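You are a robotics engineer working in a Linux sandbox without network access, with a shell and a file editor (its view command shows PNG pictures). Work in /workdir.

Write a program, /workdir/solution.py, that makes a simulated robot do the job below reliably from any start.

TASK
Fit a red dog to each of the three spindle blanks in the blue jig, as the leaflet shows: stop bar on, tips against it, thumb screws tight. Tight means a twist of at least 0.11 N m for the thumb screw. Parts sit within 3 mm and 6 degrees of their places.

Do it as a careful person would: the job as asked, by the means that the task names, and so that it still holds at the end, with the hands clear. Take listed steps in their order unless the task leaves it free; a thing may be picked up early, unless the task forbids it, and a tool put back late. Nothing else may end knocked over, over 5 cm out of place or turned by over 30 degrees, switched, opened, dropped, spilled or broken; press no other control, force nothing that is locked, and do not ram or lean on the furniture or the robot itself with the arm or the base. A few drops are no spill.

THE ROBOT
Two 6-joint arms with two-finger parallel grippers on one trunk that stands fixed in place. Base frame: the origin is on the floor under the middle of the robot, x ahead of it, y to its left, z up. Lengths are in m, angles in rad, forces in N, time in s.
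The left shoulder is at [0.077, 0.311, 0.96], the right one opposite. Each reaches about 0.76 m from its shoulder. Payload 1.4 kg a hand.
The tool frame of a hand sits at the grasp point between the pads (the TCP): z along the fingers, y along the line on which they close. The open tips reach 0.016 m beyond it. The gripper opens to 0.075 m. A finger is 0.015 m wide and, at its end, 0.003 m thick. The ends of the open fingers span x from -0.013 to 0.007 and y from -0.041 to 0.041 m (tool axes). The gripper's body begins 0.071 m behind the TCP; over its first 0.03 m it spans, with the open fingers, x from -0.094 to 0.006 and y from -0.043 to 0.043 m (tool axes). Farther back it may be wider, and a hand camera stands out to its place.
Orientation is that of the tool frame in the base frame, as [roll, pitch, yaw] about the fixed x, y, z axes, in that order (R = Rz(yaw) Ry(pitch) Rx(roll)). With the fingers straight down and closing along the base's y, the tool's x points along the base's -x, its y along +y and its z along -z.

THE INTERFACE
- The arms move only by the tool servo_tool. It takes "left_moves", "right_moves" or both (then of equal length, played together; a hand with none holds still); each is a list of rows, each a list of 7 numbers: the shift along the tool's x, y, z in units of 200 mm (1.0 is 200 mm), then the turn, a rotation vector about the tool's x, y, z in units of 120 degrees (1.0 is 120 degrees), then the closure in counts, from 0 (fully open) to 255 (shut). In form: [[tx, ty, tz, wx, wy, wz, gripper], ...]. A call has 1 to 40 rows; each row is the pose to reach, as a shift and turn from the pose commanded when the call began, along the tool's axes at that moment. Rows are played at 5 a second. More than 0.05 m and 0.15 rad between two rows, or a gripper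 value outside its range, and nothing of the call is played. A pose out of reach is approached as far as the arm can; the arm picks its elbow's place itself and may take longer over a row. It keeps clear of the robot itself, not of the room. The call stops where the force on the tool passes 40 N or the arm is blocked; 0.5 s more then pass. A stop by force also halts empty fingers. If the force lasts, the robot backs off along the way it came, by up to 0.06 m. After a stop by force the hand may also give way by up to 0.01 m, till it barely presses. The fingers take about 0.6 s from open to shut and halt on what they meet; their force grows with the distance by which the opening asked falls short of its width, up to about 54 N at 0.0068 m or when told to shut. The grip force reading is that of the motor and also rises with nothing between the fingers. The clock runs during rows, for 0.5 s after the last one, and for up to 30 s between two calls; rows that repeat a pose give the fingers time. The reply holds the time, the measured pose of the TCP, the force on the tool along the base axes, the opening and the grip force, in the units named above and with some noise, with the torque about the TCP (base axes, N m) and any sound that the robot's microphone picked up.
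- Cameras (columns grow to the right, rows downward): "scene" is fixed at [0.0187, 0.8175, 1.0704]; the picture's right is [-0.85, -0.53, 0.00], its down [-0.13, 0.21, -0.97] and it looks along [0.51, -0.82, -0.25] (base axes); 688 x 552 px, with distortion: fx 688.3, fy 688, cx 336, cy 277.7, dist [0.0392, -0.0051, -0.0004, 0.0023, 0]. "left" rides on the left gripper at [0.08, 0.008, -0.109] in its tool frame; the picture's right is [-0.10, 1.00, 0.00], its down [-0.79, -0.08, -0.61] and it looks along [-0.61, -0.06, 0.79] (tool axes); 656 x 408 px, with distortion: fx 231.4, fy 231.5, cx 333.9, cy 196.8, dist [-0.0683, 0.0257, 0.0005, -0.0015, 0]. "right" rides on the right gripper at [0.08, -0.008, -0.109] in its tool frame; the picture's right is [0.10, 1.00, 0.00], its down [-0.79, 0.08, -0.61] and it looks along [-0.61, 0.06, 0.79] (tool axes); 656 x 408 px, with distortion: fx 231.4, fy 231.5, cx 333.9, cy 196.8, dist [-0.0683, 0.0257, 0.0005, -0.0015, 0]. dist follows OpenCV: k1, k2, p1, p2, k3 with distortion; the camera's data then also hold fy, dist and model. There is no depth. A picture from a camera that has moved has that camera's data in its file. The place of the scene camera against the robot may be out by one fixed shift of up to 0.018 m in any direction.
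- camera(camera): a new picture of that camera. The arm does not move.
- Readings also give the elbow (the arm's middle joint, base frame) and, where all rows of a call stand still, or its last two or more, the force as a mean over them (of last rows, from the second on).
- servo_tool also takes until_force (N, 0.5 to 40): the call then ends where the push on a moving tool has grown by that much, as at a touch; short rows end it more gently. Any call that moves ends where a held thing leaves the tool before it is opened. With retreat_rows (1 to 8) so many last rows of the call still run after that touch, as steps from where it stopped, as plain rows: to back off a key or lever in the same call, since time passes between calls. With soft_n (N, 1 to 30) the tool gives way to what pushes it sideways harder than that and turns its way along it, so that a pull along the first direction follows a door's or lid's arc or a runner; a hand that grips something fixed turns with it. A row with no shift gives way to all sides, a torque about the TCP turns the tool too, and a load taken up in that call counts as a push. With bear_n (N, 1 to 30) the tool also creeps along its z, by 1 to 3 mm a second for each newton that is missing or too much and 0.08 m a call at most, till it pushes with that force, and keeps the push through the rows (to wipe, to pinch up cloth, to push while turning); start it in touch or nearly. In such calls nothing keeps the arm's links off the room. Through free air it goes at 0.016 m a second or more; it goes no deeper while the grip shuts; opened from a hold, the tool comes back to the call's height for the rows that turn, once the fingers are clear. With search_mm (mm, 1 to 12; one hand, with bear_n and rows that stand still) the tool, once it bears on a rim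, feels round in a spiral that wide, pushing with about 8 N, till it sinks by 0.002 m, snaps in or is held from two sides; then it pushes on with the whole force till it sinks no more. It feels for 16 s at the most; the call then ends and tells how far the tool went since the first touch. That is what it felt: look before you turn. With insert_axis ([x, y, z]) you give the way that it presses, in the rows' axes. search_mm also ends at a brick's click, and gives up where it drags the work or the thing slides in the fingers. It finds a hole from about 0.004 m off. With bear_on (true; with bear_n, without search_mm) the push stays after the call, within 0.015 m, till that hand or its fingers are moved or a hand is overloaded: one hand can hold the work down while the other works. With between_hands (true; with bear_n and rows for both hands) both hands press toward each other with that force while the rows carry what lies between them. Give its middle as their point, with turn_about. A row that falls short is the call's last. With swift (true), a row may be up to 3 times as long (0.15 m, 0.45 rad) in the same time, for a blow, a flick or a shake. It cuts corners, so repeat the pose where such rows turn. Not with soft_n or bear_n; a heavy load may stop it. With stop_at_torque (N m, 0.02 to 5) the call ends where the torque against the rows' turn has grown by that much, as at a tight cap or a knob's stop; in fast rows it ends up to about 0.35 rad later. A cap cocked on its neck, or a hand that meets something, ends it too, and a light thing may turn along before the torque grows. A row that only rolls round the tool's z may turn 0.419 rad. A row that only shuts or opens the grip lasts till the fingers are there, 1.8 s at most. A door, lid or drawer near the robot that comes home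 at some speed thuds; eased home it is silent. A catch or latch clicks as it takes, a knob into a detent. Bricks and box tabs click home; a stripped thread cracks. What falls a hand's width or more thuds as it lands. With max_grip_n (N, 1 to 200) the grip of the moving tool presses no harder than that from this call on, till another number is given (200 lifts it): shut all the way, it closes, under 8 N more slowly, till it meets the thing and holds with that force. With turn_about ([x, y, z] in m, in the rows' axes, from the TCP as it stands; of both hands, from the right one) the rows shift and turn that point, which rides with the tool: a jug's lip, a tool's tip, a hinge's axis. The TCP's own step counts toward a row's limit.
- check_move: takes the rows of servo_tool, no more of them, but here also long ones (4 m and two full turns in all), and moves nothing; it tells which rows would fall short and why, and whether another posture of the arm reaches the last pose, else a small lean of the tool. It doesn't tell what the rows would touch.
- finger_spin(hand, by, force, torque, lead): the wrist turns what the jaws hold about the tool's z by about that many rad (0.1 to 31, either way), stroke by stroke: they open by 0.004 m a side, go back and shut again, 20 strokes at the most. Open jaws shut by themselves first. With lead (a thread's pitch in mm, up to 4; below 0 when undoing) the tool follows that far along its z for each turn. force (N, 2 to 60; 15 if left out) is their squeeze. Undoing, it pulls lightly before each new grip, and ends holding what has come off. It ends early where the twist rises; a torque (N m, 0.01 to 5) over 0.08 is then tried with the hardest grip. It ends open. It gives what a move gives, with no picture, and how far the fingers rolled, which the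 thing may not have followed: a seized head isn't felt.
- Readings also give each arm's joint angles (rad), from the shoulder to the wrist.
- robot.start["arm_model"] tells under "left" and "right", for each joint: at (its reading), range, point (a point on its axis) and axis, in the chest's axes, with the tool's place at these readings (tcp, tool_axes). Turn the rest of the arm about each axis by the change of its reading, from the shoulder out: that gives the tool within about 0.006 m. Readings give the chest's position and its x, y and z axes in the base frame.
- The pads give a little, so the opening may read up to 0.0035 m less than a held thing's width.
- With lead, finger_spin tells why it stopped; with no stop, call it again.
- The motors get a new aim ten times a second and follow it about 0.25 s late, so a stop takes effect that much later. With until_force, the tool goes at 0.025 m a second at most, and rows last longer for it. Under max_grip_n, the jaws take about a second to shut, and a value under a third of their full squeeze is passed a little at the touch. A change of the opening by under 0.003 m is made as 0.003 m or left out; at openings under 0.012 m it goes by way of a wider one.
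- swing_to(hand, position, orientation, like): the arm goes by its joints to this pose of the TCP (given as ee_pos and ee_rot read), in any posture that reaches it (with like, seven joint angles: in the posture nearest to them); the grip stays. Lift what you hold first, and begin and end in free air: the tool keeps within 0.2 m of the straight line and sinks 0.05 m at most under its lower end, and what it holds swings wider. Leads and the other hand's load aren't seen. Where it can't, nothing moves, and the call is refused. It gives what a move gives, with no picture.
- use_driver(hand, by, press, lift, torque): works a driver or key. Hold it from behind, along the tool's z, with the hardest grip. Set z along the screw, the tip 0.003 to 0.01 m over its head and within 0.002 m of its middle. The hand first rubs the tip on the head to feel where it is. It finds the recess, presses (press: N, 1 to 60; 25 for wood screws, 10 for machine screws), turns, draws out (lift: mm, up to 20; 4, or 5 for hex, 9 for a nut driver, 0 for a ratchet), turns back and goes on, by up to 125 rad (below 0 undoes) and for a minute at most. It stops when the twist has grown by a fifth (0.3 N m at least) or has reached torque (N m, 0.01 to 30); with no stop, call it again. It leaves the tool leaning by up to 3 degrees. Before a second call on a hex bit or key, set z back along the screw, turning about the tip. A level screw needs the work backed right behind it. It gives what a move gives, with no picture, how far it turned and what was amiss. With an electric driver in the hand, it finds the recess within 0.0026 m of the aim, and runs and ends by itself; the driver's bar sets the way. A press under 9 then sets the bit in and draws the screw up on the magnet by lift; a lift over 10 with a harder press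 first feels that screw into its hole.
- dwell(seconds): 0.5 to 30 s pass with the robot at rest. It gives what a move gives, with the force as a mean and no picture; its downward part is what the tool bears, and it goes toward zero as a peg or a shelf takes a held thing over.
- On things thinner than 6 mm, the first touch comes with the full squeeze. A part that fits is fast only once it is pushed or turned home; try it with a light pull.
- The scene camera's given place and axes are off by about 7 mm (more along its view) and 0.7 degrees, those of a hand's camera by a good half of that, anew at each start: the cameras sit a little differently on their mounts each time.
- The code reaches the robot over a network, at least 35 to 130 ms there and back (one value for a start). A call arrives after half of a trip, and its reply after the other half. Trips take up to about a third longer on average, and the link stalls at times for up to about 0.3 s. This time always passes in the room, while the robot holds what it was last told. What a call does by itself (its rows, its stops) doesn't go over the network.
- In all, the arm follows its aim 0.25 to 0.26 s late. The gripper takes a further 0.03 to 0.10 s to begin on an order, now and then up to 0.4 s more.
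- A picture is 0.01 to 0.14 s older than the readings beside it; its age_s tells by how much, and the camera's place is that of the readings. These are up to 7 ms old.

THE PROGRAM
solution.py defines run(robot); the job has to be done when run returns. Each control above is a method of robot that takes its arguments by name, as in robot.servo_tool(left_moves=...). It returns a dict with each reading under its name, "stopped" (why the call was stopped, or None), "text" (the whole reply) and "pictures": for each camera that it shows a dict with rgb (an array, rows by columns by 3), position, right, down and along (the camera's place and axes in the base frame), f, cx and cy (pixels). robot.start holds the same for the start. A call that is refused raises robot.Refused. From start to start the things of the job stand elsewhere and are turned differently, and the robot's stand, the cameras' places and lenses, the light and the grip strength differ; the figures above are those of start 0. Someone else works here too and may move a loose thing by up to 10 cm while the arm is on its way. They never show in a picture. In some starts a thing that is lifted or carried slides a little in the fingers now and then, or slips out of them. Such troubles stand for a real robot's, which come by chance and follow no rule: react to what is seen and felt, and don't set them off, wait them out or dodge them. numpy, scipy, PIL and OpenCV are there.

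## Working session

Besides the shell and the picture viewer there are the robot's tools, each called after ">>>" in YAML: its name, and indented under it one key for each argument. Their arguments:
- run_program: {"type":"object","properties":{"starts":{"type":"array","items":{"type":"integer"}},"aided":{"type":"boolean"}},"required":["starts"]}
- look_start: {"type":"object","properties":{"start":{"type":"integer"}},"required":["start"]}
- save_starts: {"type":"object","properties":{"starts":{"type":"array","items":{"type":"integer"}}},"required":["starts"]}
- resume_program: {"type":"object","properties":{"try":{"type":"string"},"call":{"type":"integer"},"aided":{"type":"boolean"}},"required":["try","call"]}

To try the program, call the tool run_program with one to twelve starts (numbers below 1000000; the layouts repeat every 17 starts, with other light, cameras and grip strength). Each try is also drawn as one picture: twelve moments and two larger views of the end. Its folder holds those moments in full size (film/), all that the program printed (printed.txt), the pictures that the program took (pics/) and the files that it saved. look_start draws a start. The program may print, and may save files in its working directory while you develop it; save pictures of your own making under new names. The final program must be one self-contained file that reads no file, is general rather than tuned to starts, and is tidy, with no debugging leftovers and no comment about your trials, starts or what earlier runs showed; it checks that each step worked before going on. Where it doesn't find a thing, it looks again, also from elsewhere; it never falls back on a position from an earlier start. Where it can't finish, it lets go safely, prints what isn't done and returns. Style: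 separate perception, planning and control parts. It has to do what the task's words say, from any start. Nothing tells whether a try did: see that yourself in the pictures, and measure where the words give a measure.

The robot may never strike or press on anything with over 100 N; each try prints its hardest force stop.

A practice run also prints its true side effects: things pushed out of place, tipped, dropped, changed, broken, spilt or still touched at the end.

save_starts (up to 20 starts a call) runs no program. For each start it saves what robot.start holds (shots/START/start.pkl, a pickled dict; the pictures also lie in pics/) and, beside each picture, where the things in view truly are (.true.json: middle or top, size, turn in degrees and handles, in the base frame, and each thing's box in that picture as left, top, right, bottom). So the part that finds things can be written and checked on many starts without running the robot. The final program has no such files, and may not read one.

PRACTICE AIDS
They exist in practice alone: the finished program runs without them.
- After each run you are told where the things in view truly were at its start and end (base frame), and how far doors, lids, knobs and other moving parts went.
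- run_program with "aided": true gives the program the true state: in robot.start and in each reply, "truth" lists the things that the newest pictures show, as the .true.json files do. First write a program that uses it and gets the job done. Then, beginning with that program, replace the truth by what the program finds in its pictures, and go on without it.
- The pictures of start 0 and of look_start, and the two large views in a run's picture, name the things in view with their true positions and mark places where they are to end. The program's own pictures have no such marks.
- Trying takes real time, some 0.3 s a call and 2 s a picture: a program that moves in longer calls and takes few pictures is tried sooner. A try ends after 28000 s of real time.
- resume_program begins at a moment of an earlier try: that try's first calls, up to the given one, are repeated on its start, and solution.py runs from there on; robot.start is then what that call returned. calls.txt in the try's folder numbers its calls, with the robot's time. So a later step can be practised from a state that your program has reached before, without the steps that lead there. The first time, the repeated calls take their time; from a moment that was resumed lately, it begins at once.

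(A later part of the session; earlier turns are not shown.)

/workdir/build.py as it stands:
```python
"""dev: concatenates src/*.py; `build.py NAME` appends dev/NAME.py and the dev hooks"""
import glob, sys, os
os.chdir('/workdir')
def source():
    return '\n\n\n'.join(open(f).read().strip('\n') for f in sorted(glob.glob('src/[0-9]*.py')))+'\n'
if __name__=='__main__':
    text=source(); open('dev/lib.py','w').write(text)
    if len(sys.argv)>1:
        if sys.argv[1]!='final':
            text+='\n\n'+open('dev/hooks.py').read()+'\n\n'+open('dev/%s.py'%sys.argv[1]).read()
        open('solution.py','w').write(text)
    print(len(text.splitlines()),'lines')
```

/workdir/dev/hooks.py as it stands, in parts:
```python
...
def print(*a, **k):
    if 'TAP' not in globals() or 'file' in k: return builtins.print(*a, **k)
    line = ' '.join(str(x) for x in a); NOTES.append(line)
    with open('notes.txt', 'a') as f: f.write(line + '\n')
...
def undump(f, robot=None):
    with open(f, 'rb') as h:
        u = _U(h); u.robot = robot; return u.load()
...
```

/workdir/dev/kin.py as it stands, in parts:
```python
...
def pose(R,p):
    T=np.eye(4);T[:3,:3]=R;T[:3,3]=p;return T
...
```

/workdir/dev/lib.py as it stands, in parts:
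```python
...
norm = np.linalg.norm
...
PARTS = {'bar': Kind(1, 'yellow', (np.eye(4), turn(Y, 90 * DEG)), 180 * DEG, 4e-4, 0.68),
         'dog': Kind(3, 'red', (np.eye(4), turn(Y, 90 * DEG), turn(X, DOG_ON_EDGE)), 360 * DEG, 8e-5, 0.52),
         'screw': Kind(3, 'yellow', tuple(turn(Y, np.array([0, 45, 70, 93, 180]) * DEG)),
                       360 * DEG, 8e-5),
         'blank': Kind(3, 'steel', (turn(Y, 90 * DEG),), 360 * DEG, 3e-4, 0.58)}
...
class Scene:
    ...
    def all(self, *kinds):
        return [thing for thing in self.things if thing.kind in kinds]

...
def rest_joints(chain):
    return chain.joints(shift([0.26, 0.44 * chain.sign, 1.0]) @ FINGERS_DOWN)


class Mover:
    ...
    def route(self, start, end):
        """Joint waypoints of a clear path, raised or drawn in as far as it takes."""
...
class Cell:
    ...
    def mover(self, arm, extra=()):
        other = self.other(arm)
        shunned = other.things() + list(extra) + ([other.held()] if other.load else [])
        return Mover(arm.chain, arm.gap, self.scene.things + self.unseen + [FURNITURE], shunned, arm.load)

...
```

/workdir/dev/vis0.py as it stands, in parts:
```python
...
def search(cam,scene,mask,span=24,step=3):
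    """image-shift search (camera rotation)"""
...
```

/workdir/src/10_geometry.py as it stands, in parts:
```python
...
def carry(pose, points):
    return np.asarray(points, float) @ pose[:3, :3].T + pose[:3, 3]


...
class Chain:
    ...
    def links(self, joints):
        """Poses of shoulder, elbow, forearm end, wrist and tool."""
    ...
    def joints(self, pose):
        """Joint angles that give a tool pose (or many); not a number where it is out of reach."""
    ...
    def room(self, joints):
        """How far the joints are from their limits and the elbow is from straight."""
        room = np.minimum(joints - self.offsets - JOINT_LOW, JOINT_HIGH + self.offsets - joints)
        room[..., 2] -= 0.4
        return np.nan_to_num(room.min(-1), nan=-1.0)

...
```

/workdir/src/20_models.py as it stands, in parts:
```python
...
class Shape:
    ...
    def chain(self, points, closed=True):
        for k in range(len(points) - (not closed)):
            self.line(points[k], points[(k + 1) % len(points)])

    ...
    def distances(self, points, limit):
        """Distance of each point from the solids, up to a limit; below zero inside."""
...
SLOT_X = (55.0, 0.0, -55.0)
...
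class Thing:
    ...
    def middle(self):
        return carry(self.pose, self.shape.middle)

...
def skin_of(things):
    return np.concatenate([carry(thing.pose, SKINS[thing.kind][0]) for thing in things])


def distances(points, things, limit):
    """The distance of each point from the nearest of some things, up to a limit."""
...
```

```bash
cd /workdir; for s in 13 19 24 29; do echo "=== $s"; grep -B4 -A8 "left the tool" runs/035_start$s/notes.txt | grep -v checkpoint | cut -c1-170; done | head -190
```

```text
=== 13
#351 adopt blank 0.8403 407 [ 506.4 -229.   770.1] rpy [173.3  90.   89.6]
#351 plan right 0.2997 True [ 4.7  0.  -8.2] rpy [180. -72. 180.] (0.15 0.89 1.38 0.87 1.25 -1.52)
#368 approach rot [-0.09 -0.62 -0.01] mm [ 2.17 -0.46 -1.48]
#369 gap 0.007 0.008 rot [-0.17 -0.14  0.07] mm [ 0.2  -0.81 -2.03]
   [#370 servo_tool: stopped in row 7 (right hand): the held thing left the tool; the commanded pose is now the measured one]
near blank: the right arm was stopped
#375 search blank [ 0.51 -0.22]
#382 adopt blank 0.02014 101 [ 405.6 -254.   769.6] rpy [-176.    89.6   97.8]
#382 adopt blank 0.01486 327 [ 452.4 -204.1  768.5] rpy [176.7  89.6 -85.7]
#382 adopt blank 0.7585 410 [ 506.7 -228.5  769.7] rpy [-176.7   89.9   99.8]
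#389 adopt blank 0.7027 444 [ 506.5 -228.5  769.9] rpy [ 13.   89.9 -70.7]
#389 plan right 1.083 True [ 4.7  0.  -8.2] rpy [180. -72. 180.] (0.17 0.6 2.11 -0.09 1.29 -1.52)
--
#681 adopt screw 0.8258 396 [384.4 164.4 751. ] rpy [ 146.9   89.6 -100.3]
#681 plan left 1.589 True [10.5  0.   3.9] rpy [180. -60. 180.] (0.28 0.48 2.26 0.06 1.16 -0.81)
#696 approach rot [0.08 0.02 0.25] mm [0.55 1.34 0.22]
#697 gap 0.0205 0.022 rot [0.08 0.02 0.37] mm [0.55 1.34 0.23]
   [#698 servo_tool: stopped in row 6 (left hand): the held thing left the tool; the commanded pose is now the measured one]
middle thumb screw: the left arm was stopped
#703 search screw [0.39 0.17]
#710 adopt screw 0.8125 352 [375.  147.7 751.7] rpy [  1.9  71.7 135.1]
#717 adopt screw 0.6857 361 [375.6 149.2 752.8] rpy [  0.4  69.6 135. ]
#717 plan left 1.293 True [6.3 0.  3.1] rpy [180. -60. 180.] (0.46 0.62 1.97 0.41 1.51 -0.33)
#734 approach rot [0.18 0.18 0.27] mm [0.11 1.68 0.84]
#735 gap 0.0207 0.022 rot [0.18 0.18 0.27] mm [0.21 1.68 0.84]
=== 19
#140 adopt dog 0.8073 384 [417.8 319.6 753.2] rpy [-76.5  -1.9 179.5]
#140 plan left 1.875 True [ 0.  -7.9  8.3] rpy [-180.   60.  -90.] (0.21 0.74 1.85 0.65 1.84 -1.36)
#153 approach rot [-0.04  0.14 -0.2 ] mm [-0.02 -1.1  -0.57]
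#154 gap 0.0118 0.0118 rot [-0.05  0.14 -0.2 ] mm [-0.04 -1.41 -0.58]
   [#155 servo_tool: stopped in row 10 (left hand): the held thing left the tool; the commanded pose is now the measured one]
far dog: the left arm was stopped
#160 search dog [0.42 0.31]
#167 adopt dog 0.8739 547 [416.2 299.4 752.9] rpy [76.1  1.3 -1.3]
#174 adopt dog 0.798 589 [415.8 299.9 752.1] rpy [75.9  0.1 -1. ]
#174 plan left 2.602 True [-0.   7.9  8.3] rpy [180.  60.  90.] (0.26 0.73 1.88 0.62 1.84 -1.32)
#181 approach rot [-0.01  0.01 -0.05] mm [-0.26 -0.64 -0.32]
#182 gap 0.0118 0.0118 rot [-0.01  0.   -0.05] mm [-0.35 -0.33 -0.22]
--
#252 adopt dog 0.7729 339 [568.4 191.9 799.2] rpy [ -0.9  -2.1 -82.1]
#252 plan left 0.8704 True [ 0.  -4.3  7.5] rpy [-180.   42.  -90.] (0.26 0.71 1.73 0.02 1.8 0.32)
#261 approach rot [-0.05  0.03 -0.17] mm [-0.21 -0.96  0.96]
#262 gap 0.0118 0.0118 rot [-0.06  0.03 -0.17] mm [-0.21 -1.07  0.96]
   [#263 servo_tool: stopped in row 7 (left hand): the held thing left the tool; the commanded pose is now the measured one]
near dog: the left arm was stopped
#268 search dog [0.57 0.19]
#275 adopt dog 0.8544 371 [568.8 191.9 798.5] rpy [ 0.4 -0.2 91.4]
#282 adopt dog 0.7912 340 [568.9 191.7 799.4] rpy [-0.   0.2 92. ]
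#282 plan left 2.324 True [-0.   4.3  7.5] rpy [-180.   42.   90.] (0.25 0.7 1.75 -0.01 1.76 0.22)
#299 approach rot [-0.12 -0.01 -0.21] mm [-0.26 -2.1   0.07]
#300 gap 0.0118 0.0118 rot [-0.03 -0.01 -0.14] mm [-0.21 -1.19  0.16]
--
#539 approach rot [0.13 0.01 0.42] mm [1.19 2.54 0.64]
#540 gap 0.015 0.0154 rot [-0.24 -0.4   0.3 ] mm [2.54 1.54 1.99]
#542 hold ((0.5 169) (0.65 146) (0.66 146) (0.7 145)) rot [-0.25  0.    0.39] mm [-5.54  0.39  2.93]
#542 aside
   [#543 servo_tool: stopped in row 10 (left hand): the held thing left the tool; the commanded pose is now the measured one]
far thumb screw: the left arm was stopped
#548 search screw [0.35 0.09]
#555 adopt screw 0.7162 258 [352.3 101.1 754.1] rpy [   3.8   69.8 -134.9]
#562 adopt screw 0.7176 347 [352.3 100.8 753.3] rpy [   3.4   72.6 -133.2]
#562 adopt screw 0.7252 259 [421.8 156.1 752.1] rpy [-18.5  88.4 -75.2]
#562 plan left 0.4807 True [-5.4  0.   4.5] rpy [180.  54. 180.] (0.88 0.67 2.02 0.47 1.88 -1.5)
#579 approach rot [ 1.1   0.06 -0.4 ] mm [-1.29  3.    2.42]
--
#785 adopt screw 0.7486 370 [422.1 156.1 751.1] rpy [91.7 89.8 37.5]
#785 plan right 2.944 True [12.3  0.   4.8] rpy [180. -60. 180.] (0.83 1.21 0.86 0.76 1.09 -1.34)
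#803 approach rot [ 0.29 -0.48 -0.34] mm [ 3.03 -1.14  0.5 ]
#804 gap 0.0205 0.022 rot [ 0.3  -0.48 -0.23] mm [ 3.04 -0.93  0.6 ]
   [#805 servo_tool: stopped in row 7 (right hand): the held thing left the tool; the commanded pose is now the measured one]
middle thumb screw: the right arm was stopped
#810 search screw [0.43 0.15]
#817 adopt screw 0.7757 379 [413.3 152.  751.3] rpy [-142.8   89.7  151.6]
#824 adopt screw 0.7462 375 [413.2 151.8 751.6] rpy [ -7.6  88.9 -73.7]
#824 plan right 2.887 True [-10.3   0.    8.2] rpy [180.  60. 180.] (0.71 1.12 1.23 0.46 1.14 1.88)
#842 approach rot [0.23 0.05 0.24] mm [-2.55  0.92 -0.26]
#843 gap 0.0205 0.022 rot [ 0.33 -0.01  0.13] mm [-2.06  0.9  -0.09]
#845 hold ((0.8 136) (0.84 128) (0.82 141) (0.7 126)) rot [-0.1  -0.28  0.17] mm [0.48 0.48 1.4 ]
   [#846 servo_tool: stopped in row 9 (right hand): the held thing left the tool; the commanded pose is now the measured one]
middle thumb screw: the right arm was stopped
#851 search screw [0.45 0.06]
#858 adopt screw 0.7931 319 [452.1  76.8 751.7] rpy [-161.6   89.1 -156.1]
#865 adopt screw 0.6789 355 [452.   76.6 751.8] rpy [-173.    87.6 -168. ]
#865 plan right 0.7765 False [-8.4  0.  -3.5] rpy [ 0. 60.  0.] (0.82 1.08 1.11 0.6 1.88 0.67)
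#877 approach rot [ 0.13  0.09 -0.01] mm [ 0.39 -0.72  0.1 ]
#878 gap 0.0208 0.022 rot [ 0.03  0.21 -0.13] mm [ 0.47 -0.92  0.03]
--
#1104 approach rot [ 0.05 -0.26 -0.18] mm [-0.49 -0.98  0.31]
#1105 gap 0.0043 0.005 rot [ 0.05 -0.26 -0.18] mm [-0.7  -1.17  0.31]
#1107 hold ((0.73 152) (0.72 152) (0.75 151) (0.55 146)) rot [-0.29 -1.35  0.5 ] mm [-1.7  -0.06  2.41]
#1107 aside
   [#1108 servo_tool: stopped in row 15 (left hand): the held thing left the tool; the commanded pose is now the measured one]
near thumb screw: the left arm was stopped
#1113 search screw [0.4  0.27]
#1120 adopt screw 0.7164 212 [452.1 254.3 752.7] rpy [  6.5  73.1 165.7]
#1127 adopt screw 0.6959 364 [451.6 254.7 752.9] rpy [ -1.3  69.4 165.1]
#1127 plan left 1.551 True [6.3 0.  3.1] rpy [180. -60. 180.] (0.12 0.75 1.73 0.52 1.56 -0.11)
#1144 approach rot [ 0.15  0.84 -0.1 ] mm [-3.18  0.52  0.91]
#1145 gap 0.0208 0.022 rot [ 0.16  0.84 -0.1 ] mm [-3.18  0.62  0.81]
=== 24
#204 adopt dog 0.779 371 [530.7 207.4 798.1] rpy [  0.    0.4 101.1]
#204 plan left 0.383 True [-0.   1.7  8.8] rpy [180.  18.  90.] (0.2 0.84 1.37 0.66 1.68 0.38)
#217 approach rot [-0.24 -0.16 -0.32] mm [ 1.1  -0.38 -0.14]
#218 gap 0.0116 0.0118 rot [-0.13 -0.14 -0.29] mm [ 1.12 -0.76 -0.04]
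   [#219 servo_tool: stopped in row 9 (left hand): the held thing left the tool; the commanded pose is now the measured one]
near dog: the left arm was stopped
#224 search dog [0.53 0.21]
#231 adopt dog 0.8101 316 [530.4 207.3 798.8] rpy [  0.2  -0.1 -79.3]
#238 adopt dog 0.7727 396 [530.  206.  800.4] rpy [ -0.3   2.4 101.5]
#238 plan left 1.617 True [-0.   4.9  7. ] rpy [-180.   48.   90.] (0.29 0.58 2.06 -0.26 1.9 0.34)
#245 approach rot [-0.07  0.04  0.06] mm [-0.58 -0.47 -0.23]
#246 gap 0.0116 0.0118 rot [-0.07  0.04  0.06] mm [-0.67 -0.67 -0.23]
--
#687 approach rot [-0.22  0.57  0.29] mm [-1.63  1.93  3.29]
#688 gap 0.0041 0.005 rot [-0.28  0.54  0.33] mm [-1.52  1.64  3.29]
#690 hold ((1 4) (0.68 40) (0.56 9) (0.36 11)) rot [-0.43 14.99  0.11] mm [ 3.91 -0.18  3.12]
#690 aside
   [#692 servo_tool: stopped in row 4 (left hand): the held thing left the tool; the commanded pose is now the measured one]
middle thumb screw: the left arm was stopped
#697 search screw [0.4  0.44]
#704 adopt screw 0.7414 321 [378.3 456.4 746.2] rpy [179.3  -0.5 180. ]
#711 adopt screw 0.7148 291 [378.3 457.1 746.2] rpy [-179.5    0.7 -180. ]
#711 plan left 2.386 False [ -7.8   0.  -29.4] rpy [ 0. 42.  0.] (-0.85 1.04 1.5 1.05 0.96 0.9)
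#722 approach rot [-0.01 -0.07 -0.11] mm [-0.18 -1.17 -0.35]
#723 gap 0.0041 0.005 rot [-0.44 -0.22 -0.  ] mm [ 0.07 -1.84  0.65]
=== 29
#405 plan right 0.5115 True [ 5.   0.  -6.7] rpy [  0. -90.   0.] (0.1 0.97 1.27 0.93 1.57 -1.66)
#422 approach rot [-0.17  0.46 -0.22] mm [-2.28 -2.28 -1.8 ]
#423 gap 0.007 0.008 rot [-0.1   0.19 -0.22] mm [-0.9  -2.5  -1.76]
#425 hold ((0.87 143) (0.84 143) (0.88 148) (0.86 143)) rot [-0.    0.46 -0.02] mm [ 1.33 -0.11 -1.27]
   [#426 servo_tool: stopped in row 5 (right hand): the held thing left the tool; the commanded pose is now the measured one]
near blank: the right arm was stopped
#431 search blank [ 0.5  -0.16]
#438 adopt blank 0.02966 102 [ 432.7 -342.6  772.4] rpy [  8.9  88.4 102.5]
#438 adopt blank 0.03743 129 [ 488.5 -326.2  774.7] rpy [ -1.4  86.2 -78.1]
#438 adopt blank 0.153 80 [ 529.1 -295.6  773.8] rpy [179.   86.5 103.6]
#438 adopt blank 0.75 408 [ 545.4 -214.5  754.8] rpy [  0.4  88.3 -66. ]
#445 adopt blank 0.7408 409 [ 545.6 -213.4  754.7] rpy [  1.2  88.1 -65.3]
--
#750 adopt screw 0.7977 346 [462.4 315.2 750.9] rpy [ 176.4   88.9 -106.7]
#750 plan left 1.22 True [-7.2  0.   5.5] rpy [180.  60. 180.] (-0.31 1.15 1.21 1.11 1.12 0.95)
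#757 approach rot [ 0.16 -0.1  -0.17] mm [ 0.83 -0.71  0.47]
#758 gap 0.0205 0.022 rot [ 0.16 -0.1  -0.22] mm [ 0.73 -1.11  0.47]
   [#759 servo_tool: stopped in row 6 (left hand): the held thing left the tool; the commanded pose is now the measured one]
middle thumb screw: the left arm was stopped
#764 search screw [0.46 0.32]
#771 adopt screw 0.7859 313 [473.3 313.1 751. ] rpy [-7.5 89.5 65.1]
#778 adopt screw 0.788 368 [473.6 313.2 751.5] rpy [ 0.7 87.9 72.1]
#778 plan left 2.573 True [-8.6  0.   7.1] rpy [180.  60. 180.] (-0.31 1.15 1.18 1.08 1.09 0.86)
#785 approach rot [ 0.16 -0.03 -0.14] mm [-0.2   0.46  1.25]
#786 gap 0.0205 0.022 rot [ 0.16 -0.03 -0.03] mm [-0.3   0.75  1.35]
--
#963 adopt screw 0.8192 354 [400.1 220.7 751.5] rpy [-58.6  87.9  39.7]
#963 plan left 0.8604 True [-6.6  0.   6.2] rpy [180.  54. 180.] (-0.17 0.74 2.13 0.29 0.96 1.53)
#980 approach rot [-0.39 -0.32 -0.08] mm [ 0.71 -1.26  0.94]
#981 gap 0.0205 0.022 rot [-0.39 -0.32 -0.07] mm [ 0.71 -1.06  0.84]
   [#982 servo_tool: stopped in row 7 (left hand): the held thing left the tool; the commanded pose is now the measured one]
near thumb screw: the left arm was stopped
#987 search screw [0.4  0.23]
#994 adopt screw 0.8237 329 [398.9 236.6 745.7] rpy [-179.6    0.2 -180. ]
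#1001 adopt screw 0.8107 354 [399.2 235.6 746.5] rpy [180.    0.8 180. ]
#1001 plan left 2.653 False [ -8.4   0.  -28.6] rpy [ 0. 48.  0.] (0.64 0.99 1.68 0.91 2.31 -0.98)
#1008 approach rot [ 0.01 -0.37 -0.05] mm [ 0.06 -0.56  0.28]
#1009 gap 0.0041 0.005 rot [ 0.   -0.4  -0.09] mm [ 0.26 -0.46  0.27]
#1011 hold ((1 5) (0.7 23) (1 4) (1 5)) rot [-0.02 -0.86 -0.02] mm [-0.35 -0.   -0.25]
#1011 aside
   [#1012 servo_tool: stopped in row 6 (left hand): the held thing left the tool; the commanded pose is now the measured one]
near thumb screw: the left arm was stopped
#1017 search screw [0.38 0.26]
#1024 adopt screw 0.8795 332 [403.5 256.7 746.2] rpy [179.6   0.2 180. ]
#1031 adopt screw 0.7642 335 [403.3 256.8 746. ] rpy [ 179.2   -0.  -180. ]
#1031 plan left 2.518 False [ -8.4   0.  -28.6] rpy [ 0. 48.  0.] (-0.29 1.06 1.55 1.04 0.88 0.89)
#1038 approach rot [-0.01  0.09  0.03] mm [-0.07  1.04 -0.25]
#1039 gap 0.004 0.005 rot [-0.01  0.09  0.03] mm [-0.17  0.94 -0.15]
#1041 hold ((0 0) (0.33 15) (0.42 33) (0.2 5)) rot [-0.4   3.38 -0.41] mm [ 2.58 -0.28  3.79]
#1041 aside
   [#1042 servo_tool: stopped in row 8 (left hand): the held thing left the tool; the commanded pose is now the measured one]
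near thumb screw: the left arm was stopped
#1047 search screw [0.37 0.28]
#1054 adopt screw 0.7364 368 [355.3 306.7 750.9] rpy [140.3  89.8  69.1]
#1061 adopt screw 0.7893 356 [354.6 307.  751.7] rpy [ 13.1  89.4 -59.1]
#1061 plan left 1.065 True [-7.2  0.   5.5] rpy [180.  60. 180.] (0.33 0.83 1.87 0.79 1.97 -0.87)
#1068 approach rot [ 0.12  0.25 -0.25] mm [-0.87 -0.73  0.77]
#1069 gap 0.0207 0.022 rot [ 0.23  0.29 -0.25] mm [-0.96 -0.43  0.77]
```

```bash
cd /workdir; cat > /tmp/sl.py <<'E'
import glob,re,collections
tab=collections.defaultdict(lambda:[0,0])
for d in sorted(glob.glob('runs/03[345]_*')):
    try: L=open(d+'/notes.txt').read().splitlines()
    except: continue
    ev=[]
    for l in L:
        m=re.match(r'#(\d+) gap (\S+) (\S+)',l)
        if m: ev.append([int(m[1]),float(m[3]),None,float(m[2])])
        m=re.search(r'\[#(\d+) servo_tool: stopped in row (\d+).*left the tool',l)
        if m and ev: ev[-1][2]=(int(m[1])-ev[-1][0],int(m[2]))
    slippy=any(e[2] for e in ev)
    print(d[5:],' '.join('%.0f%s'%(e[1]*1e3,'!%d/%d'%e[2] if e[2] else '') for e in ev))
    for e in ev:
        tab[slippy,e[1]][0]+=1; tab[slippy,e[1]][1]+=bool(e[2])
for k in sorted(tab): print(k,tab[k])
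E
python3 /tmp/sl.py; head -5 runs/035_start25/calls.txt; cat dev/dv.py
```

```text
034_start10 16 12 12 12 8 8 8!1/7 8 22 22 22 22 22 22 22 22
034_start4 16 12 12 12 8 8 8 22 22 22 22!3/4 22!3/4 5!3/4 22!1/5 22 22 22
034_start6 16 12 12 12 8 8 8 22 22 22 5 22
034_start7 16 12 12 12 8 8 8 5 22 22 5 5 22 22 22
034_start8 16 12 12 12 8 8!3/7 8!3/6 8
034_start9 16 12 12 12 8 8 8 22 22 22 22 22 22 22
035_start11 16 12 12 12 8 8 8 22 22 5 22 22 22
035_start13 16 12 12 12 8 8 8!1/7 8 22 22!1/6 22 22 22
035_start19 16 12 12!1/10 12 12 12!1/7 12 8 8 8 15!3/10 22 22!1/7 22!3/9 22 22 5!3/15 22
035_start24 16 12 12 12!1/9 12 8 8 8 5 22 5!4/4 5 22 22
035_start25 16 12 12 12 12 8 8 8 5 22 22 22
035_start27 16 12 12 12 8 8 8 22 22 22 22
035_start29 16 12 12 12 8 8 8 8 8 8!3/5 8 22 22 22!1/6 22 22!1/7 5!3/6 5!3/8 22
035_start31 16 12 12 12 8 8 8 5 22 22 22
035_start32 16 12 12 12 8 8 8 22 22 22
035_start33 22 16 12 12 12 8 8 8 5 22 22 22
(False, 0.005) [8, 0]
(False, 0.008) [27, 0]
(False, 0.0118) [28, 0]
(False, 0.016) [9, 0]
(False, 0.0218) [16, 0]
(False, 0.022) [22, 0]
(True, 0.005) [7, 5]
(True, 0.008) [28, 5]
(True, 0.0118) [25, 3]
(True, 0.0154) [1, 1]
(True, 0.016) [7, 0]
(True, 0.0218) [17, 3]
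(True, 0.022) [20, 5]
1 1.8 s servo_tool
2 2.7 s swing_to
3 5.5 s servo_tool
4 6.2 s servo_tool
5 6.3 s camera
import subprocess, os; os.environ.get("NOBUILD") or subprocess.run(["python3","/workdir/build.py"],stdout=subprocess.DEVNULL)
exec(compile(open('/workdir/dev/lib.py').read(),'/workdir/dev/lib.py','exec'))
exec(compile(open('/workdir/dev/hooks.py').read(),'/workdir/dev/hooks.py','exec'))
exec(compile(open('/workdir/dev/off.py').read(),'/workdir/dev/off.py','exec'))
```

```bash
cd /workdir; cat > /tmp/ncp.py <<'E'
exec(open('/workdir/dev/dv.py').read())
for f in ('runs/035_start32/ck_291_setback.pkl','runs/035_start25/ck_303_setback.pkl'):
    job=undump(f)
    blank=job.blanks[SLOT_X[0]]
    for arm in job.arms:
        m=job.mover(arm)
        print(arm.side,'joints',arm.joints.round(2),'tcp',arm.pose[:3,3].round(3),'room',m.room(arm.joints,.05),'gap',arm.gap)
        try: print(' park route',len(m.route(arm.joints,rest_joints(arm.chain))))
        except Setback as e: print(' park',e)
        _, elbow, wrist, _, tool = arm.chain.links(arm.joints)
        pts=np.r_[carry(tool,m.points),skin_of([Thing('forearm', elbow), Thing('wrist', wrist)])]
        print(' obstacles',distances(pts,m.obstacles,.1).min(),'other arm',distances(pts,m.other_arm,.2).min())
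E
python3 /tmp/ncp.py
```

```text
left joints [ 1.12  0.81  1.79  0.28  2.47 -1.38] tcp [ 0.39 -0.01  0.83] room 0.03317146363054256 gap 0.0603
 park no clear path
 obstacles 0.03728152787956704 other arm 0.10317146363054257
right joints [ 0.45  1.03  0.96  0.77  1.44 -1.14] tcp [ 0.58 -0.07  0.83] room -0.0006469276021143777 gap 0.0119
 park route 4
 obstacles 0.012203452689966242 other arm 0.06935307239788563
left joints [ 1.11  0.81  1.77  0.3   2.48 -1.39] tcp [ 0.39 -0.01  0.83] room 0.03464702436700627 gap 0.0602
 park no clear path
 obstacles 0.04133893145253334 other arm 0.10464702436700628
right joints [ 0.43  1.02  0.98  0.74  1.43 -1.14] tcp [ 0.59 -0.08  0.83] room -0.0004975548652013662 gap 0.0129
 park route 4
 obstacles 0.012180054766396073 other arm 0.06950244513479864
```

```bash
cd /workdir; cat > /tmp/mv.py <<'E'
import glob,re,numpy as np
for d in sorted(glob.glob('runs/03[45]_*')):
    L=open(d+'/notes.txt').read().splitlines()
    known=[];out=[];last=''
    for l in L:
        m=re.match(r'#(\d+) adopt (\w+) (\S+) (\S+) \[(.*?)\]',l)
        if m and float(m[3])>.5:
            p=np.array(m[5].split(),float)
            if int(m[1])>70 and not any(k==m[2] and np.linalg.norm(p-q)<12 for k,q in known): out.append('%s@%s%s(%s)'%(m[2],m[1],p.round().astype(int)[:3],last))
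            known.append((m[2],p))
        elif re.match(r'#\d+ (aside|search|confirm|short)',l): last=l.split()[1]
    print(d[5:],' '.join(o for o in out if 'aside' not in o))
E
python3 /tmp/mv.py; python3 build.py; awk 'length>100' dev/lib.py | grep -v 'note(' | wc -l; awk 'length>110' dev/lib.py | grep -v 'note(' | wc -l; ls /tmp/pt*.pkl | head -3; cat /tmp/smoke.py; which black ruff flake8 pyflakes pylint
```

```text
034_start10 
034_start4 screw@516[326 -94 752](search) screw@556[320 -54 746](search) screw@588[305 -78 751](search)
034_start6 
034_start7 
034_start8 blank@267[597 -83 798](confirm) blank@343[ 535 -158  787](search) blank@378[ 500 -233  764](search) blank@395[ 540 -148  783](search) blank@405[ 498 -118  827](search) blank@419[542 -52 797](search) blank@419[ 761 -167  745](search) blank@429[ 752 -215  749](search)
034_start9 
035_start11 
035_start13 screw@710[375 148 752](search)
035_start19 dog@167[416 299 753](search) screw@555[352 101 754](search) screw@858[452  77 752](search) screw@1120[452 254 753](search)
035_start24 
035_start25 blank@315[597 -82 798](confirm)
035_start27 
035_start29 blank@438[ 545 -214  755](search) screw@994[399 237 746](search) screw@1024[404 257 746](search) screw@1054[355 307 751](search)
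035_start31 dog@204[538 -23 799](confirm)
035_start32 blank@303[593 -76 798](confirm)
035_start33 
2810 lines
68
1
/tmp/pt0.pkl
/tmp/pt1.pkl
/tmp/pt10.pkl
exec(open('/workdir/dev/dv.py').read())
# kinematic mock: perfect perception, checks only that the control code runs
job=undump('runs/034_start6/ck_64_finding_the_things.pkl'); job.link=job.arms[0].link; job.fumbles=0; job.blanks={}
class R:
    Refused=KeyError
    def __init__(s): s.rep=dict(job.link.reply); s.aim={a.side:a.ideal.tool(a.aim) for a in job.arms}; s.turns=0
    def servo_tool(s,**k):
        for side in SIDES:
            if side+'_moves' in k:
                r=np.array(k[side+'_moves'][-1]); s.aim[side]=P=s.aim[side]@shift(r[:3]*.2)@turn(r[3:6]*120*DEG)
                a=job.arms[SIDES.index(side)]; q=a.ideal.joints(P)-a.senses*(JOINT_LAG-BACKLASH)*0
                s.rep[side+'_ee_pos']=P[:3,3]; s.rep[side+'_ee_rot']=Rotation.from_matrix(P[:3,:3]).as_euler('xyz')
                s.rep[side+'_finger_gap']=max(WIDE_OPEN*(1-r[6]/255),W[0]); s.rep[side+'_moment']=[0,0,0.02 if D[0]<13 else 0.004*k.get('max_grip_n',G[0])]; G[0]=k.get('max_grip_n',G[0])
        s.rep.update(stopped=None,text='',clock=s.rep['clock']+1); return dict(s.rep)
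    def swing_to(s,**k): return dict(s.rep)
W=[0];D=[7];G=[8]
job.link.robot=R(); globals()['JOINT_LAG']=JOINT_LAG*1e-3; globals()['BACKLASH']=BACKLASH*0
Cell.shoot=lambda s,a: types.SimpleNamespace(eye=(a.pose@a.calibration.mount)[:3,3],bystanders=[])
Scene.locate=lambda *a:None; Scene.shows=lambda *a:True; Scene.track=lambda *a:True; Arm.trim_by=lambda *a:None
Scene.register=Scene.update=lambda *a:None; Scene.recognise=lambda s,n,a,sh,e:Measure(e[0],.9,200)
Scene.gauge_along=lambda *a:0.0; Handler.check_hold=lambda *a:None
_take=Handler.take
def take(s,a,p,t): W[0]=t.width; D[0]=7; _take(s,a,p,t)
Handler.take=take
def gauge(s,*a): D[0]=min(D[0]+.8,13.3); return D[0]
Fitter.gauge=gauge
Fitter.feel_in=lambda s,a,e,*x: s.move_load(a,e)
_lg=Handler.let_go
def checkpoint(j,t): print('ck',t,flush=True)
Scene.note=lambda s,*a: print('   ',*[_fmt(x) for x in a]) if a[0] in('stroke','aside','plan') else None
job.done=1; globals()["JOINT_STIFFNESS"]=JOINT_STIFFNESS*1e4; ATTEMPTS=2
print(job.work()); job.stand_back()which: no black in (/usr/local/sbin:/usr/local/bin:/usr/sbin:/usr/bin:/sbin:/bin)
which: no ruff in (/usr/local/sbin:/usr/local/bin:/usr/sbin:/usr/bin:/sbin:/bin)
which: no flake8 in (/usr/local/sbin:/usr/local/bin:/usr/sbin:/usr/bin:/sbin:/bin)
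which: no pyflakes in (/usr/local/sbin:/usr/local/bin:/usr/sbin:/usr/bin:/sbin:/bin)
which: no pylint in (/usr/local/sbin:/usr/local/bin:/usr/sbin:/usr/bin:/sbin:/bin)
```

```bash
cd /workdir; sed -n '/checkpoint 143/,/checkpoint 204/p' runs/035_start31/notes.txt | cut -c1-200; for s in 11 27 31 29 32 19 24; do echo == $s; grep -E "tip miss|plan|aside|confirm screw" runs/035_start$s/notes.txt | awk -F'#' '{split($2,a," "); if (a[1]>400) print}' | cut -c1-150; done
```

```text
checkpoint 143 far_dog clock 288.1 cpu 96
#151 adopt dog 0.7821 390 [552.3 196.6 798.4] rpy [ -0.1  -0.4 -84.9]
#151 plan left 0.6443 True [ 0.  -3.8  7.9] rpy [180.  36. -90.] (0.25 0.71 1.7 0.16 1.76 0.28)
#168 approach rot [ 0.08  0.13 -0.22] mm [-0.19 -2.14 -0.61]
#169 gap 0.0118 0.0118 rot [ 0.14  0.02 -0.3 ] mm [-0.19 -2.04 -0.5 ]
#171 hold ((0.93 149) (0.97 157) (0.95 140) (0.87 171)) rot [ 0.77 -1.9   0.97] mm [-1.94 -0.29  4.16]
#182 tip miss [-0.74  0.03  0.45] [-0.69  0.72  0.  ] (0.66 0.89 1.24 0.43 1.91 0.58)
#190 tip miss [ 0.36  0.11 -5.23] [-0.72 -0.69  0.  ] (0.7 1.05 0.92 0.71 2.01 0.57)
#191 dog down rot [ 0.38 -0.55 -0.48] mm [-0.15  0.14 13.18] [-1.1  1.2  6.2]
#196 confirm dog True rot [ 0.48  0.26 -1.81] mm [ 1.22 -0.41 14.65]
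#204 adopt dog 0.9034 321 [537.7 -23.2 799.4] rpy [ -0.1   0.4 -92.9]
checkpoint 204 middle_dog clock 388.6 cpu 116
== 11
#419 aside
#431 plan left 0.3557 True [-4.2  0.   2.7] rpy [180.  54. 180.] (-1.06 0.88 1.81 0.66 1.01 1.22)
#462 tip miss [-0.47  2.36 -6.9 ] [-0.96  0.27  0.  ] (0.08 0.77 1.64 0.04 0.77 -0.74)
#468 confirm screw True rot [-1.37 -0.39  0.  ] mm [-0.24  1.01  0.14]
#611 plan left 3.984 False [ 13.1   0.  -16.3] rpy [180. -78. 180.] (0.2 0.89 1.47 0.58 1.55 -0.03)
#631 aside
#643 plan left 0.6736 True [-5.4  0.   4.5] rpy [180.  54. 180.] (1.06 0.88 1.83 0.64 2.16 -1.23)
#674 tip miss [-0.15 -0.88 -6.4 ] [-0.95  0.31  0.  ] (0.1 0.58 1.94 -0.06 0.81 -0.76)
#680 confirm screw True rot [ 0.65 -1.16  0.  ] mm [ 0.21  0.18 -0.19]
#822 plan left 1.077 False [-10.7   0.    3. ] rpy [180.  84. 180.] (0.09 0.68 1.91 0.57 1.69 -0.57)
#842 aside
#854 plan left 0.7902 True [-5.9  0.   6.9] rpy [180.  48. 180.] (-1.06 1.01 1.61 0.89 0.99 0.99)
#885 tip miss [-1.35  3.02 -0.35] [-0.94  0.35  0.  ] (0.08 0.7 1.56 0.93 0.68 -1.73)
#893 tip miss [-1.95  1.31 -0.05] [-0.94  0.35  0.  ] (0.08 0.7 1.56 0.92 0.68 -1.73)
#901 tip miss [-2.15  0.97  0.02] [-0.94 -0.34  0.  ] (0.12 0.68 1.55 0.92 0.75 -1.68)
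#909 tip miss [-1.49  1.38 -2.47] [-0.5   0.87  0.  ] (0.05 0.77 1.48 1.03 0.62 -1.79)
#917 tip miss [-1.25  1.38 -3.26] [-0.94  0.35  0.  ] (0.08 0.71 1.56 0.92 0.67 -1.74)
#923 confirm screw True rot [-1.48  1.16 -0.  ] mm [0.03 0.75 0.14]
== 27
#420 plan left 6.081 True [9.3 0.  9.3] rpy [180. -36. 180.] (0 0.74 1.75 0.21 1.95 0.55)
#440 aside
#452 plan left 0.7385 True [-5.4  0.   4.5] rpy [180.  54. 180.] (-0.86 0.76 2.06 0.38 0.97 1.5)
#477 tip miss [-2.1   3.81 -0.37] [-0.9   0.43  0.  ] (0.31 0.83 1.44 0.12 0.98 -0.6)
#485 tip miss [-1.2   1.58 -1.54] [-0.9   0.43  0.  ] (0.32 0.83 1.46 0.1 0.98 -0.59)
#493 tip miss [-1.34  0.62 -0.54] [-0.97 -0.25  0.  ] (0.35 0.83 1.42 0.17 1.05 -0.64)
#501 tip miss [ 0.32 -3.32  0.03] [-0.41  0.91  0.  ] (0.29 0.85 1.47 0.01 0.88 -0.54)
#509 tip miss [-0.68  1.74 -7.1 ] [-0.9   0.43  0.  ] (0.31 0.82 1.54 -0.04 0.98 -0.56)
#515 confirm screw True rot [ 0.82 -0.02  0.  ] mm [-0.25  0.02 -0.04]
#678 plan right 3.597 True [12.3  0.   4.8] rpy [180. -60. 180.] (0.95 1.15 1.01 0.46 1.32 -0.76)
#706 tip miss [-4.57 -0.58  3.44] [-0.81 -0.59  0.  ] (0.95 1.17 1.19 0.31 2.68 -2.02)
#714 tip miss [-3.27 -0.2   0.52] [-0.81 -0.59  0.  ] (0.95 1.15 1.2 0.31 2.63 -2.02)
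#722 tip miss [-1.82 -0.81 -3.44] [-0.24 -0.97  0.  ] (0.93 1.13 1.2 0.37 2.53 -1.98)
#728 confirm screw True rot [0.88 0.88 0.  ] mm [-0.27 -0.39  0.29]
#861 plan right 2.188 True [-5.  0. 10.] rpy [180.  36. 180.] (1.08 1.28 0.92 0.48 2.02 -1.95)
#893 tip miss [3.72 0.24 0.5 ] [-0.77 -0.64  0.  ] (0.6 0.74 1.47 0.33 1.13 -0.65)
#901 tip miss [1.5  1.71 0.16] [-0.77 -0.64  0.  ] (0.6 0.72 1.53 0.25 1.11 -0.64)
#909 tip miss [-1.34  0.01 -6.84] [-0.18 -0.98  0.  ] (0.57 0.75 1.49 0.29 1.03 -0.63)
#915 confirm screw True rot [1.15 0.27 0.  ] mm [-0.26 -0.41 -0.06]
== 31
#416 plan left 2.456 False [  7.2   0.  -30.1] rpy [  0. -54.   0.] (0.88 0.74 1.91 -0.03 2.35 0.87)
#426 aside
#438 plan left 0.8491 True [-6.6  0.   6.2] rpy [180.  54. 180.] (0.04 0.73 2.14 0.25 2.17 -1.66)
#469 tip miss [-1.57  0.32 -4.54] [-0.85  0.52  0.  ] (0.42 0.92 1.36 -0.03 0.98 -0.51)
#475 confirm screw True rot [-0.5  -1.53 -0.  ] mm [-0.05 -0.65  0.14]
#649 plan left 2.127 True [-10.3   0.    8.2] rpy [180.  60. 180.] (0.41 0.57 2.13 0 1.88 -0.36)
#680 tip miss [-1.62 -0.45 -0.66] [-0.83  0.56  0.  ] (0.37 0.91 1.4 0.12 0.54 -0.86)
#688 tip miss [-1.9  -2.07 -0.61] [-0.83  0.56  0.  ] (0.37 0.92 1.41 0.09 0.52 -0.84)
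#696 tip miss [-1.77 -1.98 -0.43] [-0.99 -0.1   0.  ] (0.39 0.9 1.37 0.21 0.6 -0.91)
#704 tip miss [ 0.06  0.14 -3.69] [-0.27  0.96  0.  ] (0.34 0.96 1.35 0.12 0.47 -0.78)
#710 confirm screw True rot [ 0.99 -0.21 -0.  ] mm [ 0.69  0.9  -0.94]
#864 plan right 1.656 True [-6.6  0.   6.2] rpy [180.  54. 180.] (0.71 1.34 0.82 0.85 0.95 1.81)
#896 tip miss [-0.25 -0.44 -6.2 ] [-0.84 -0.55  0.  ] (0.43 0.55 2.07 -0.38 1.01 -0.42)
#902 confirm screw True rot [-0.85 -1.54 -0.  ] mm [-0.17 -1.04  0.1 ]
== 29
#405 plan right 0.5115 True [ 5.   0.  -6.7] rpy [  0. -90.   0.] (0.1 0.97 1.27 0.93 1.57 -1.66)
#445 plan right 2.223 True [13.  0. -9.] rpy [  0. -90.   0.] (0.3 1.05 1.14 0.97 1.6 -1.69)
#508 plan right 3.798 True [9.4 0.  6. ] rpy [180. -48. 180.] (0.97 0.93 1.53 0.04 1.93 0.46)
#523 aside
#535 plan right 0.8172 True [-6.6  0.   6.2] rpy [180.  54. 180.] (1.07 0.86 1.85 0.64 2.15 -1.23)
#566 tip miss [-0.06  0.2  -5.49] [-0.88 -0.47  0.  ] (0.32 0.94 1.3 0.18 0.79 -0.75)
#572 confirm screw True rot [-0.48 -1.14 -0.  ] mm [-0.01 -0.36 -0.01]
#750 plan left 1.22 True [-7.2  0.   5.5] rpy [180.  60. 180.] (-0.31 1.15 1.21 1.11 1.12 0.95)
#778 plan left 2.573 True [-8.6  0.   7.1] rpy [180.  60. 180.] (-0.31 1.15 1.18 1.08 1.09 0.86)
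#799 tip miss [ 0.03 -1.11 -0.43] [-0.83  0.56  0.  ] (0.44 0.73 1.78 -0.37 0.94 -0.4)
#807 tip miss [ 0.34 -2.36 -6.26] [-0.83  0.56  0.  ] (0.43 0.74 1.79 -0.37 0.96 -0.39)
#813 confirm screw True rot [-0.59 -0.61 -0.  ] mm [-0.   -0.18 -0.09]
#963 plan left 0.8604 True [-6.6  0.   6.2] rpy [180.  54. 180.] (-0.17 0.74 2.13 0.29 0.96 1.53)
#1001 plan left 2.653 False [ -8.4   0.  -28.6] rpy [ 0. 48.  0.] (0.64 0.99 1.68 0.91 2.31 -0.98)
#1011 aside
#1031 plan left 2.518 False [ -8.4   0.  -28.6] rpy [ 0. 48.  0.] (-0.29 1.06 1.55 1.04 0.88 0.89)
#1041 aside
#1061 plan left 1.065 True [-7.2  0.   5.5] rpy [180.  60. 180.] (0.33 0.83 1.87 0.79 1.97 -0.87)
#1082 tip miss [-1.83 -0.52 -0.7 ] [-0.8  0.6  0. ] (0.39 0.85 1.46 0.43 0.47 -1.17)
#1090 tip miss [-1.37  0.22 -0.99] [-0.8  0.6  0. ] (0.38 0.85 1.44 0.44 0.47 -1.17)
#1098 tip miss [-1.47 -1.39 -0.61] [-1.   -0.05  0.  ] (0.41 0.84 1.43 0.48 0.55 -1.18)
#1106 tip miss [-0.34  2.23 -5.47] [-0.22  0.97  0.  ] (0.37 0.89 1.41 0.47 0.44 -1.17)
#1112 confirm screw True rot [-1.89  1.25  0.  ] mm [-0.06  1.14 -0.09]
== 32
#439 plan left 0.5537 True [-3.9  0.   3.2] rpy [180.  48. 180.] (0.02 0.64 1.92 0.55 1.44 0)
#470 tip miss [-0.95 -0.42 -6.22] [-0.86  0.51  0.  ] (0.45 0.9 1.44 -0.15 1.16 -0.3)
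#476 confirm screw True rot [ 0.04 -0.    0.  ] mm [ 0.06 -0.04 -0.06]
#670 plan left 3.519 True [12.3  0.   4.8] rpy [180. -60. 180.] (0.54 0.84 1.66 0.12 1.81 -0.2)
#701 tip miss [-1.76 -1.29  0.17] [-0.83  0.56  0.  ] (0.27 1.2 1.15 0.41 0.43 1.94)
#709 tip miss [-1.61 -0.51  0.02] [-0.83  0.56  0.  ] (0.27 1.19 1.17 0.39 0.44 1.94)
#717 tip miss [-0.66  1.75 -6.92] [-0.99 -0.11  0.  ] (0.28 1.17 1.14 0.48 0.54 1.92)
#723 confirm screw True rot [ 2.37 -0.43 -0.  ] mm [-0.32 -0.12 -0.28]
#887 plan left 1.071 True [8.4 0.  3.5] rpy [180. -60. 180.] (0.36 0.47 2.28 0.06 1.19 -0.78)
#918 tip miss [-1.42 -1.46  0.22] [-0.8  0.6  0. ] (0.31 1.07 1.37 0.41 0.42 1.79)
#926 tip miss [-1.25 -0.21  0.14] [-0.8  0.6  0. ] (0.31 1.07 1.37 0.42 0.43 1.78)
#934 tip miss [-0.53  2.36 -6.71] [-1.   -0.05  0.  ] (0.32 1.04 1.38 0.46 0.53 1.79)
#940 confirm screw True rot [ 1.95 -0.41 -0.  ] mm [-0.42  0.01 -0.29]
== 19
#437 plan right 0.2821 True [ 4.8  0.  -8.7] rpy [180. -78. 180.] (-0.04 0.76 1.63 0.72 1.37 -1.36)
#494 plan left 4.329 False [ 13.1   0.  -16.3] rpy [180. -78. 180.] (0.26 1.08 1.1 0.92 1.4 1.85)
#522 plan left 4.32 False [ 2.  20.5 -2.2] rpy [-90.   0. 180.] (0.3 0.93 1.37 0.42 1.3 0.37)
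#542 aside
#562 plan left 0.4807 True [-5.4  0.   4.5] rpy [180.  54. 180.] (0.88 0.67 2.02 0.47 1.88 -1.5)
#593 tip miss [-0.74  0.25 -2.75] [-0.81  0.58  0.  ] (0.62 0.99 1.25 -0.11 1.61 0.05)
#599 confirm screw True rot [ 0.91 -0.91  0.  ] mm [ 0.2  -0.16 -0.16]
#785 plan right 2.944 True [12.3  0.   4.8] rpy [180. -60. 180.] (0.83 1.21 0.86 0.76 1.09 -1.34)
#824 plan right 2.887 True [-10.3   0.    8.2] rpy [180.  60. 180.] (0.71 1.12 1.23 0.46 1.14 1.88)
#865 plan right 0.7765 False [-8.4  0.  -3.5] rpy [ 0. 60.  0.] (0.82 1.08 1.11 0.6 1.88 0.67)
#880 aside
#892 plan right 0.5299 True [-3.8  0.   5.9] rpy [180.  36. 180.] (-0.28 1.07 1.42 1.06 2.06 -0.89)
#923 tip miss [2.29 0.72 0.21] [-0.91 -0.41  0.  ] (0.32 0.68 1.6 0.25 1.14 -0.66)
#931 tip miss [ 3.7  -1.15  0.58] [-0.91 -0.41  0.  ] (0.33 0.67 1.6 0.24 1.15 -0.66)
#939 tip miss [-1.02  0.13 -6.15] [-0.44 -0.9   0.  ] (0.3 0.71 1.55 0.3 1.08 -0.65)
#945 confirm screw True rot [1.27 0.52 0.  ] mm [-0.35 -0.45  0.07]
#1086 plan left 2.461 False [  7.2   0.  -30.1] rpy [  0. -54.   0.] (0.48 0.84 1.76 -0.22 0.97 -0.53)
#1107 aside
#1127 plan left 1.551 True [6.3 0.  3.1] rpy [180. -60. 180.] (0.12 0.75 1.73 0.52 1.56 -0.11)
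#1158 tip miss [-1.5   0.87 -3.6 ] [-0.75  0.66  0.  ] (1.03 1.17 1.17 0.38 2.68 -1.96)
#1164 confirm screw True rot [1.04 1.47 0.  ] mm [ 0.42  0.26 -0.53]
== 24
#430 plan left 4.488 False [ 13.1   0.  -16.3] rpy [180. -78. 180.] (-0.21 0.76 1.75 0.54 1.37 1.24)
#450 aside
#462 plan left 0.8919 True [-6.6  0.   6.2] rpy [180.  54. 180.] (-0.87 0.8 2 0.44 0.97 1.44)
#483 tip miss [ 1.02  0.69 -0.64] [-0.91  0.42  0.  ] (0.29 0.83 1.51 -0.04 0.92 -0.57)
#491 tip miss [-1.58  0.95 -3.7 ] [-0.91  0.42  0.  ] (0.28 0.82 1.54 -0.07 0.92 -0.58)
#497 confirm screw True rot [ 0.4  -0.07  0.  ] mm [-0.26 -0.2  -0.02]
#670 plan left 2.378 False [ -8.4   0.  -28.6] rpy [ 0. 48.  0.] (-0.47 1.01 1.63 1.03 0.92 0.82)
#690 aside
#711 plan left 2.386 False [ -7.8   0.  -29.4] rpy [ 0. 42.  0.] (-0.85 1.04 1.5 1.05 0.96 0.9)
#725 aside
#738 plan right 0.7451 True [-5.4  0.   4.5] rpy [180.  54. 180.] (0.26 1.02 1.54 0.94 1.02 0.97)
#769 tip miss [ 3.12 -1.82  0.26] [-0.81 -0.59  0.  ] (0.5 0.82 1.58 -0.21 1.02 -0.42)
#777 tip miss [-0.71  1.07 -6.52] [-0.81 -0.59  0.  ] (0.5 0.82 1.6 -0.22 1.03 -0.4)
#783 confirm screw True rot [ 1.4  -0.06 -0.  ] mm [ 0.13 -0.4  -0.05]
#938 plan left 1.933 True [12.3  0.   4.8] rpy [180. -60. 180.] (0.53 0.57 2.14 -0.04 1.79 -0.02)
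#961 tip miss [-1.22  0.93 -0.59] [-0.86  0.5   0.  ] (0.91 0.96 1.52 0.52 2.62 -1.59)
#969 tip miss [-0.4   1.66 -3.92] [-0.86  0.5   0.  ] (0.9 0.96 1.53 0.5 2.61 -1.6)
#975 confirm screw True rot [ 0.51  1.73 -0.  ] mm [-0.2   0.32 -0.38]
```

```bash
cd /workdir; cat > /tmp/sc.py <<'E'
exec(open('/workdir/dev/dv.py').read())
for s in (11,13,29,31,32,33,25,19,24,27):
    job=undump('runs/035_start%d/ck_64_finding_the_things.pkl'%s)
    print(s,' '.join('%s%s'%(t.kind[:5],(t.middle[:2]*1e3).round().astype(int)) for t in job.scene.things if t.kind in('bar','screw','leaflet','jig')), [len(job.scene.all(k)) for k in PARTS])
E
python3 /tmp/sc.py
```

```text
11 screw[380 324] screw[499 213] screw[352 386] bar[601 308] jig[529 111] leafl[824 103] [1, 3, 3, 3]
13 screw[531 400] screw[388 154] screw[460 267] bar[646 273] jig[543  -3] leafl[ 801 -120] [1, 3, 3, 3]
29 screw[402 209] screw[459 304] screw[423 131] bar[654 173] jig[534 -55] leafl[ 832 -141] [1, 3, 3, 3]
31 screw[385 171] screw[443 217] screw[429  11] bar[622 202] jig[537 -62] leafl[ 830 -104] [1, 3, 3, 3]
32 screw[373 139] screw[527  83] screw[383 273] bar[614 271] jig[538 -58] leafl[865 -73] [1, 3, 3, 3]
33 bar[544 255] screw[265 215] screw[347  42] screw[381 189] jig[538 -10] leafl[ 834 -115] [1, 3, 3, 3]
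25 screw[436 254] screw[457 220] screw[505  84] bar[695 204] jig[543 -63] leafl[ 860 -168] [1, 3, 3, 3]
19 screw[415 166] screw[492 -13] screw[537  92] bar[698 166] jig[ 543 -122] leafl[ 852 -123] [1, 3, 3, 3]
24 screw[434 129] bar[701 283] screw[382 313] screw[476 302] jig[543  15] leafl[867 -76] [1, 3, 3, 3]
27 screw[400 202] screw[467 191] screw[536 350] bar[675 303] jig[533   9] leafl[810 -24] [1, 3, 3, 3]
```

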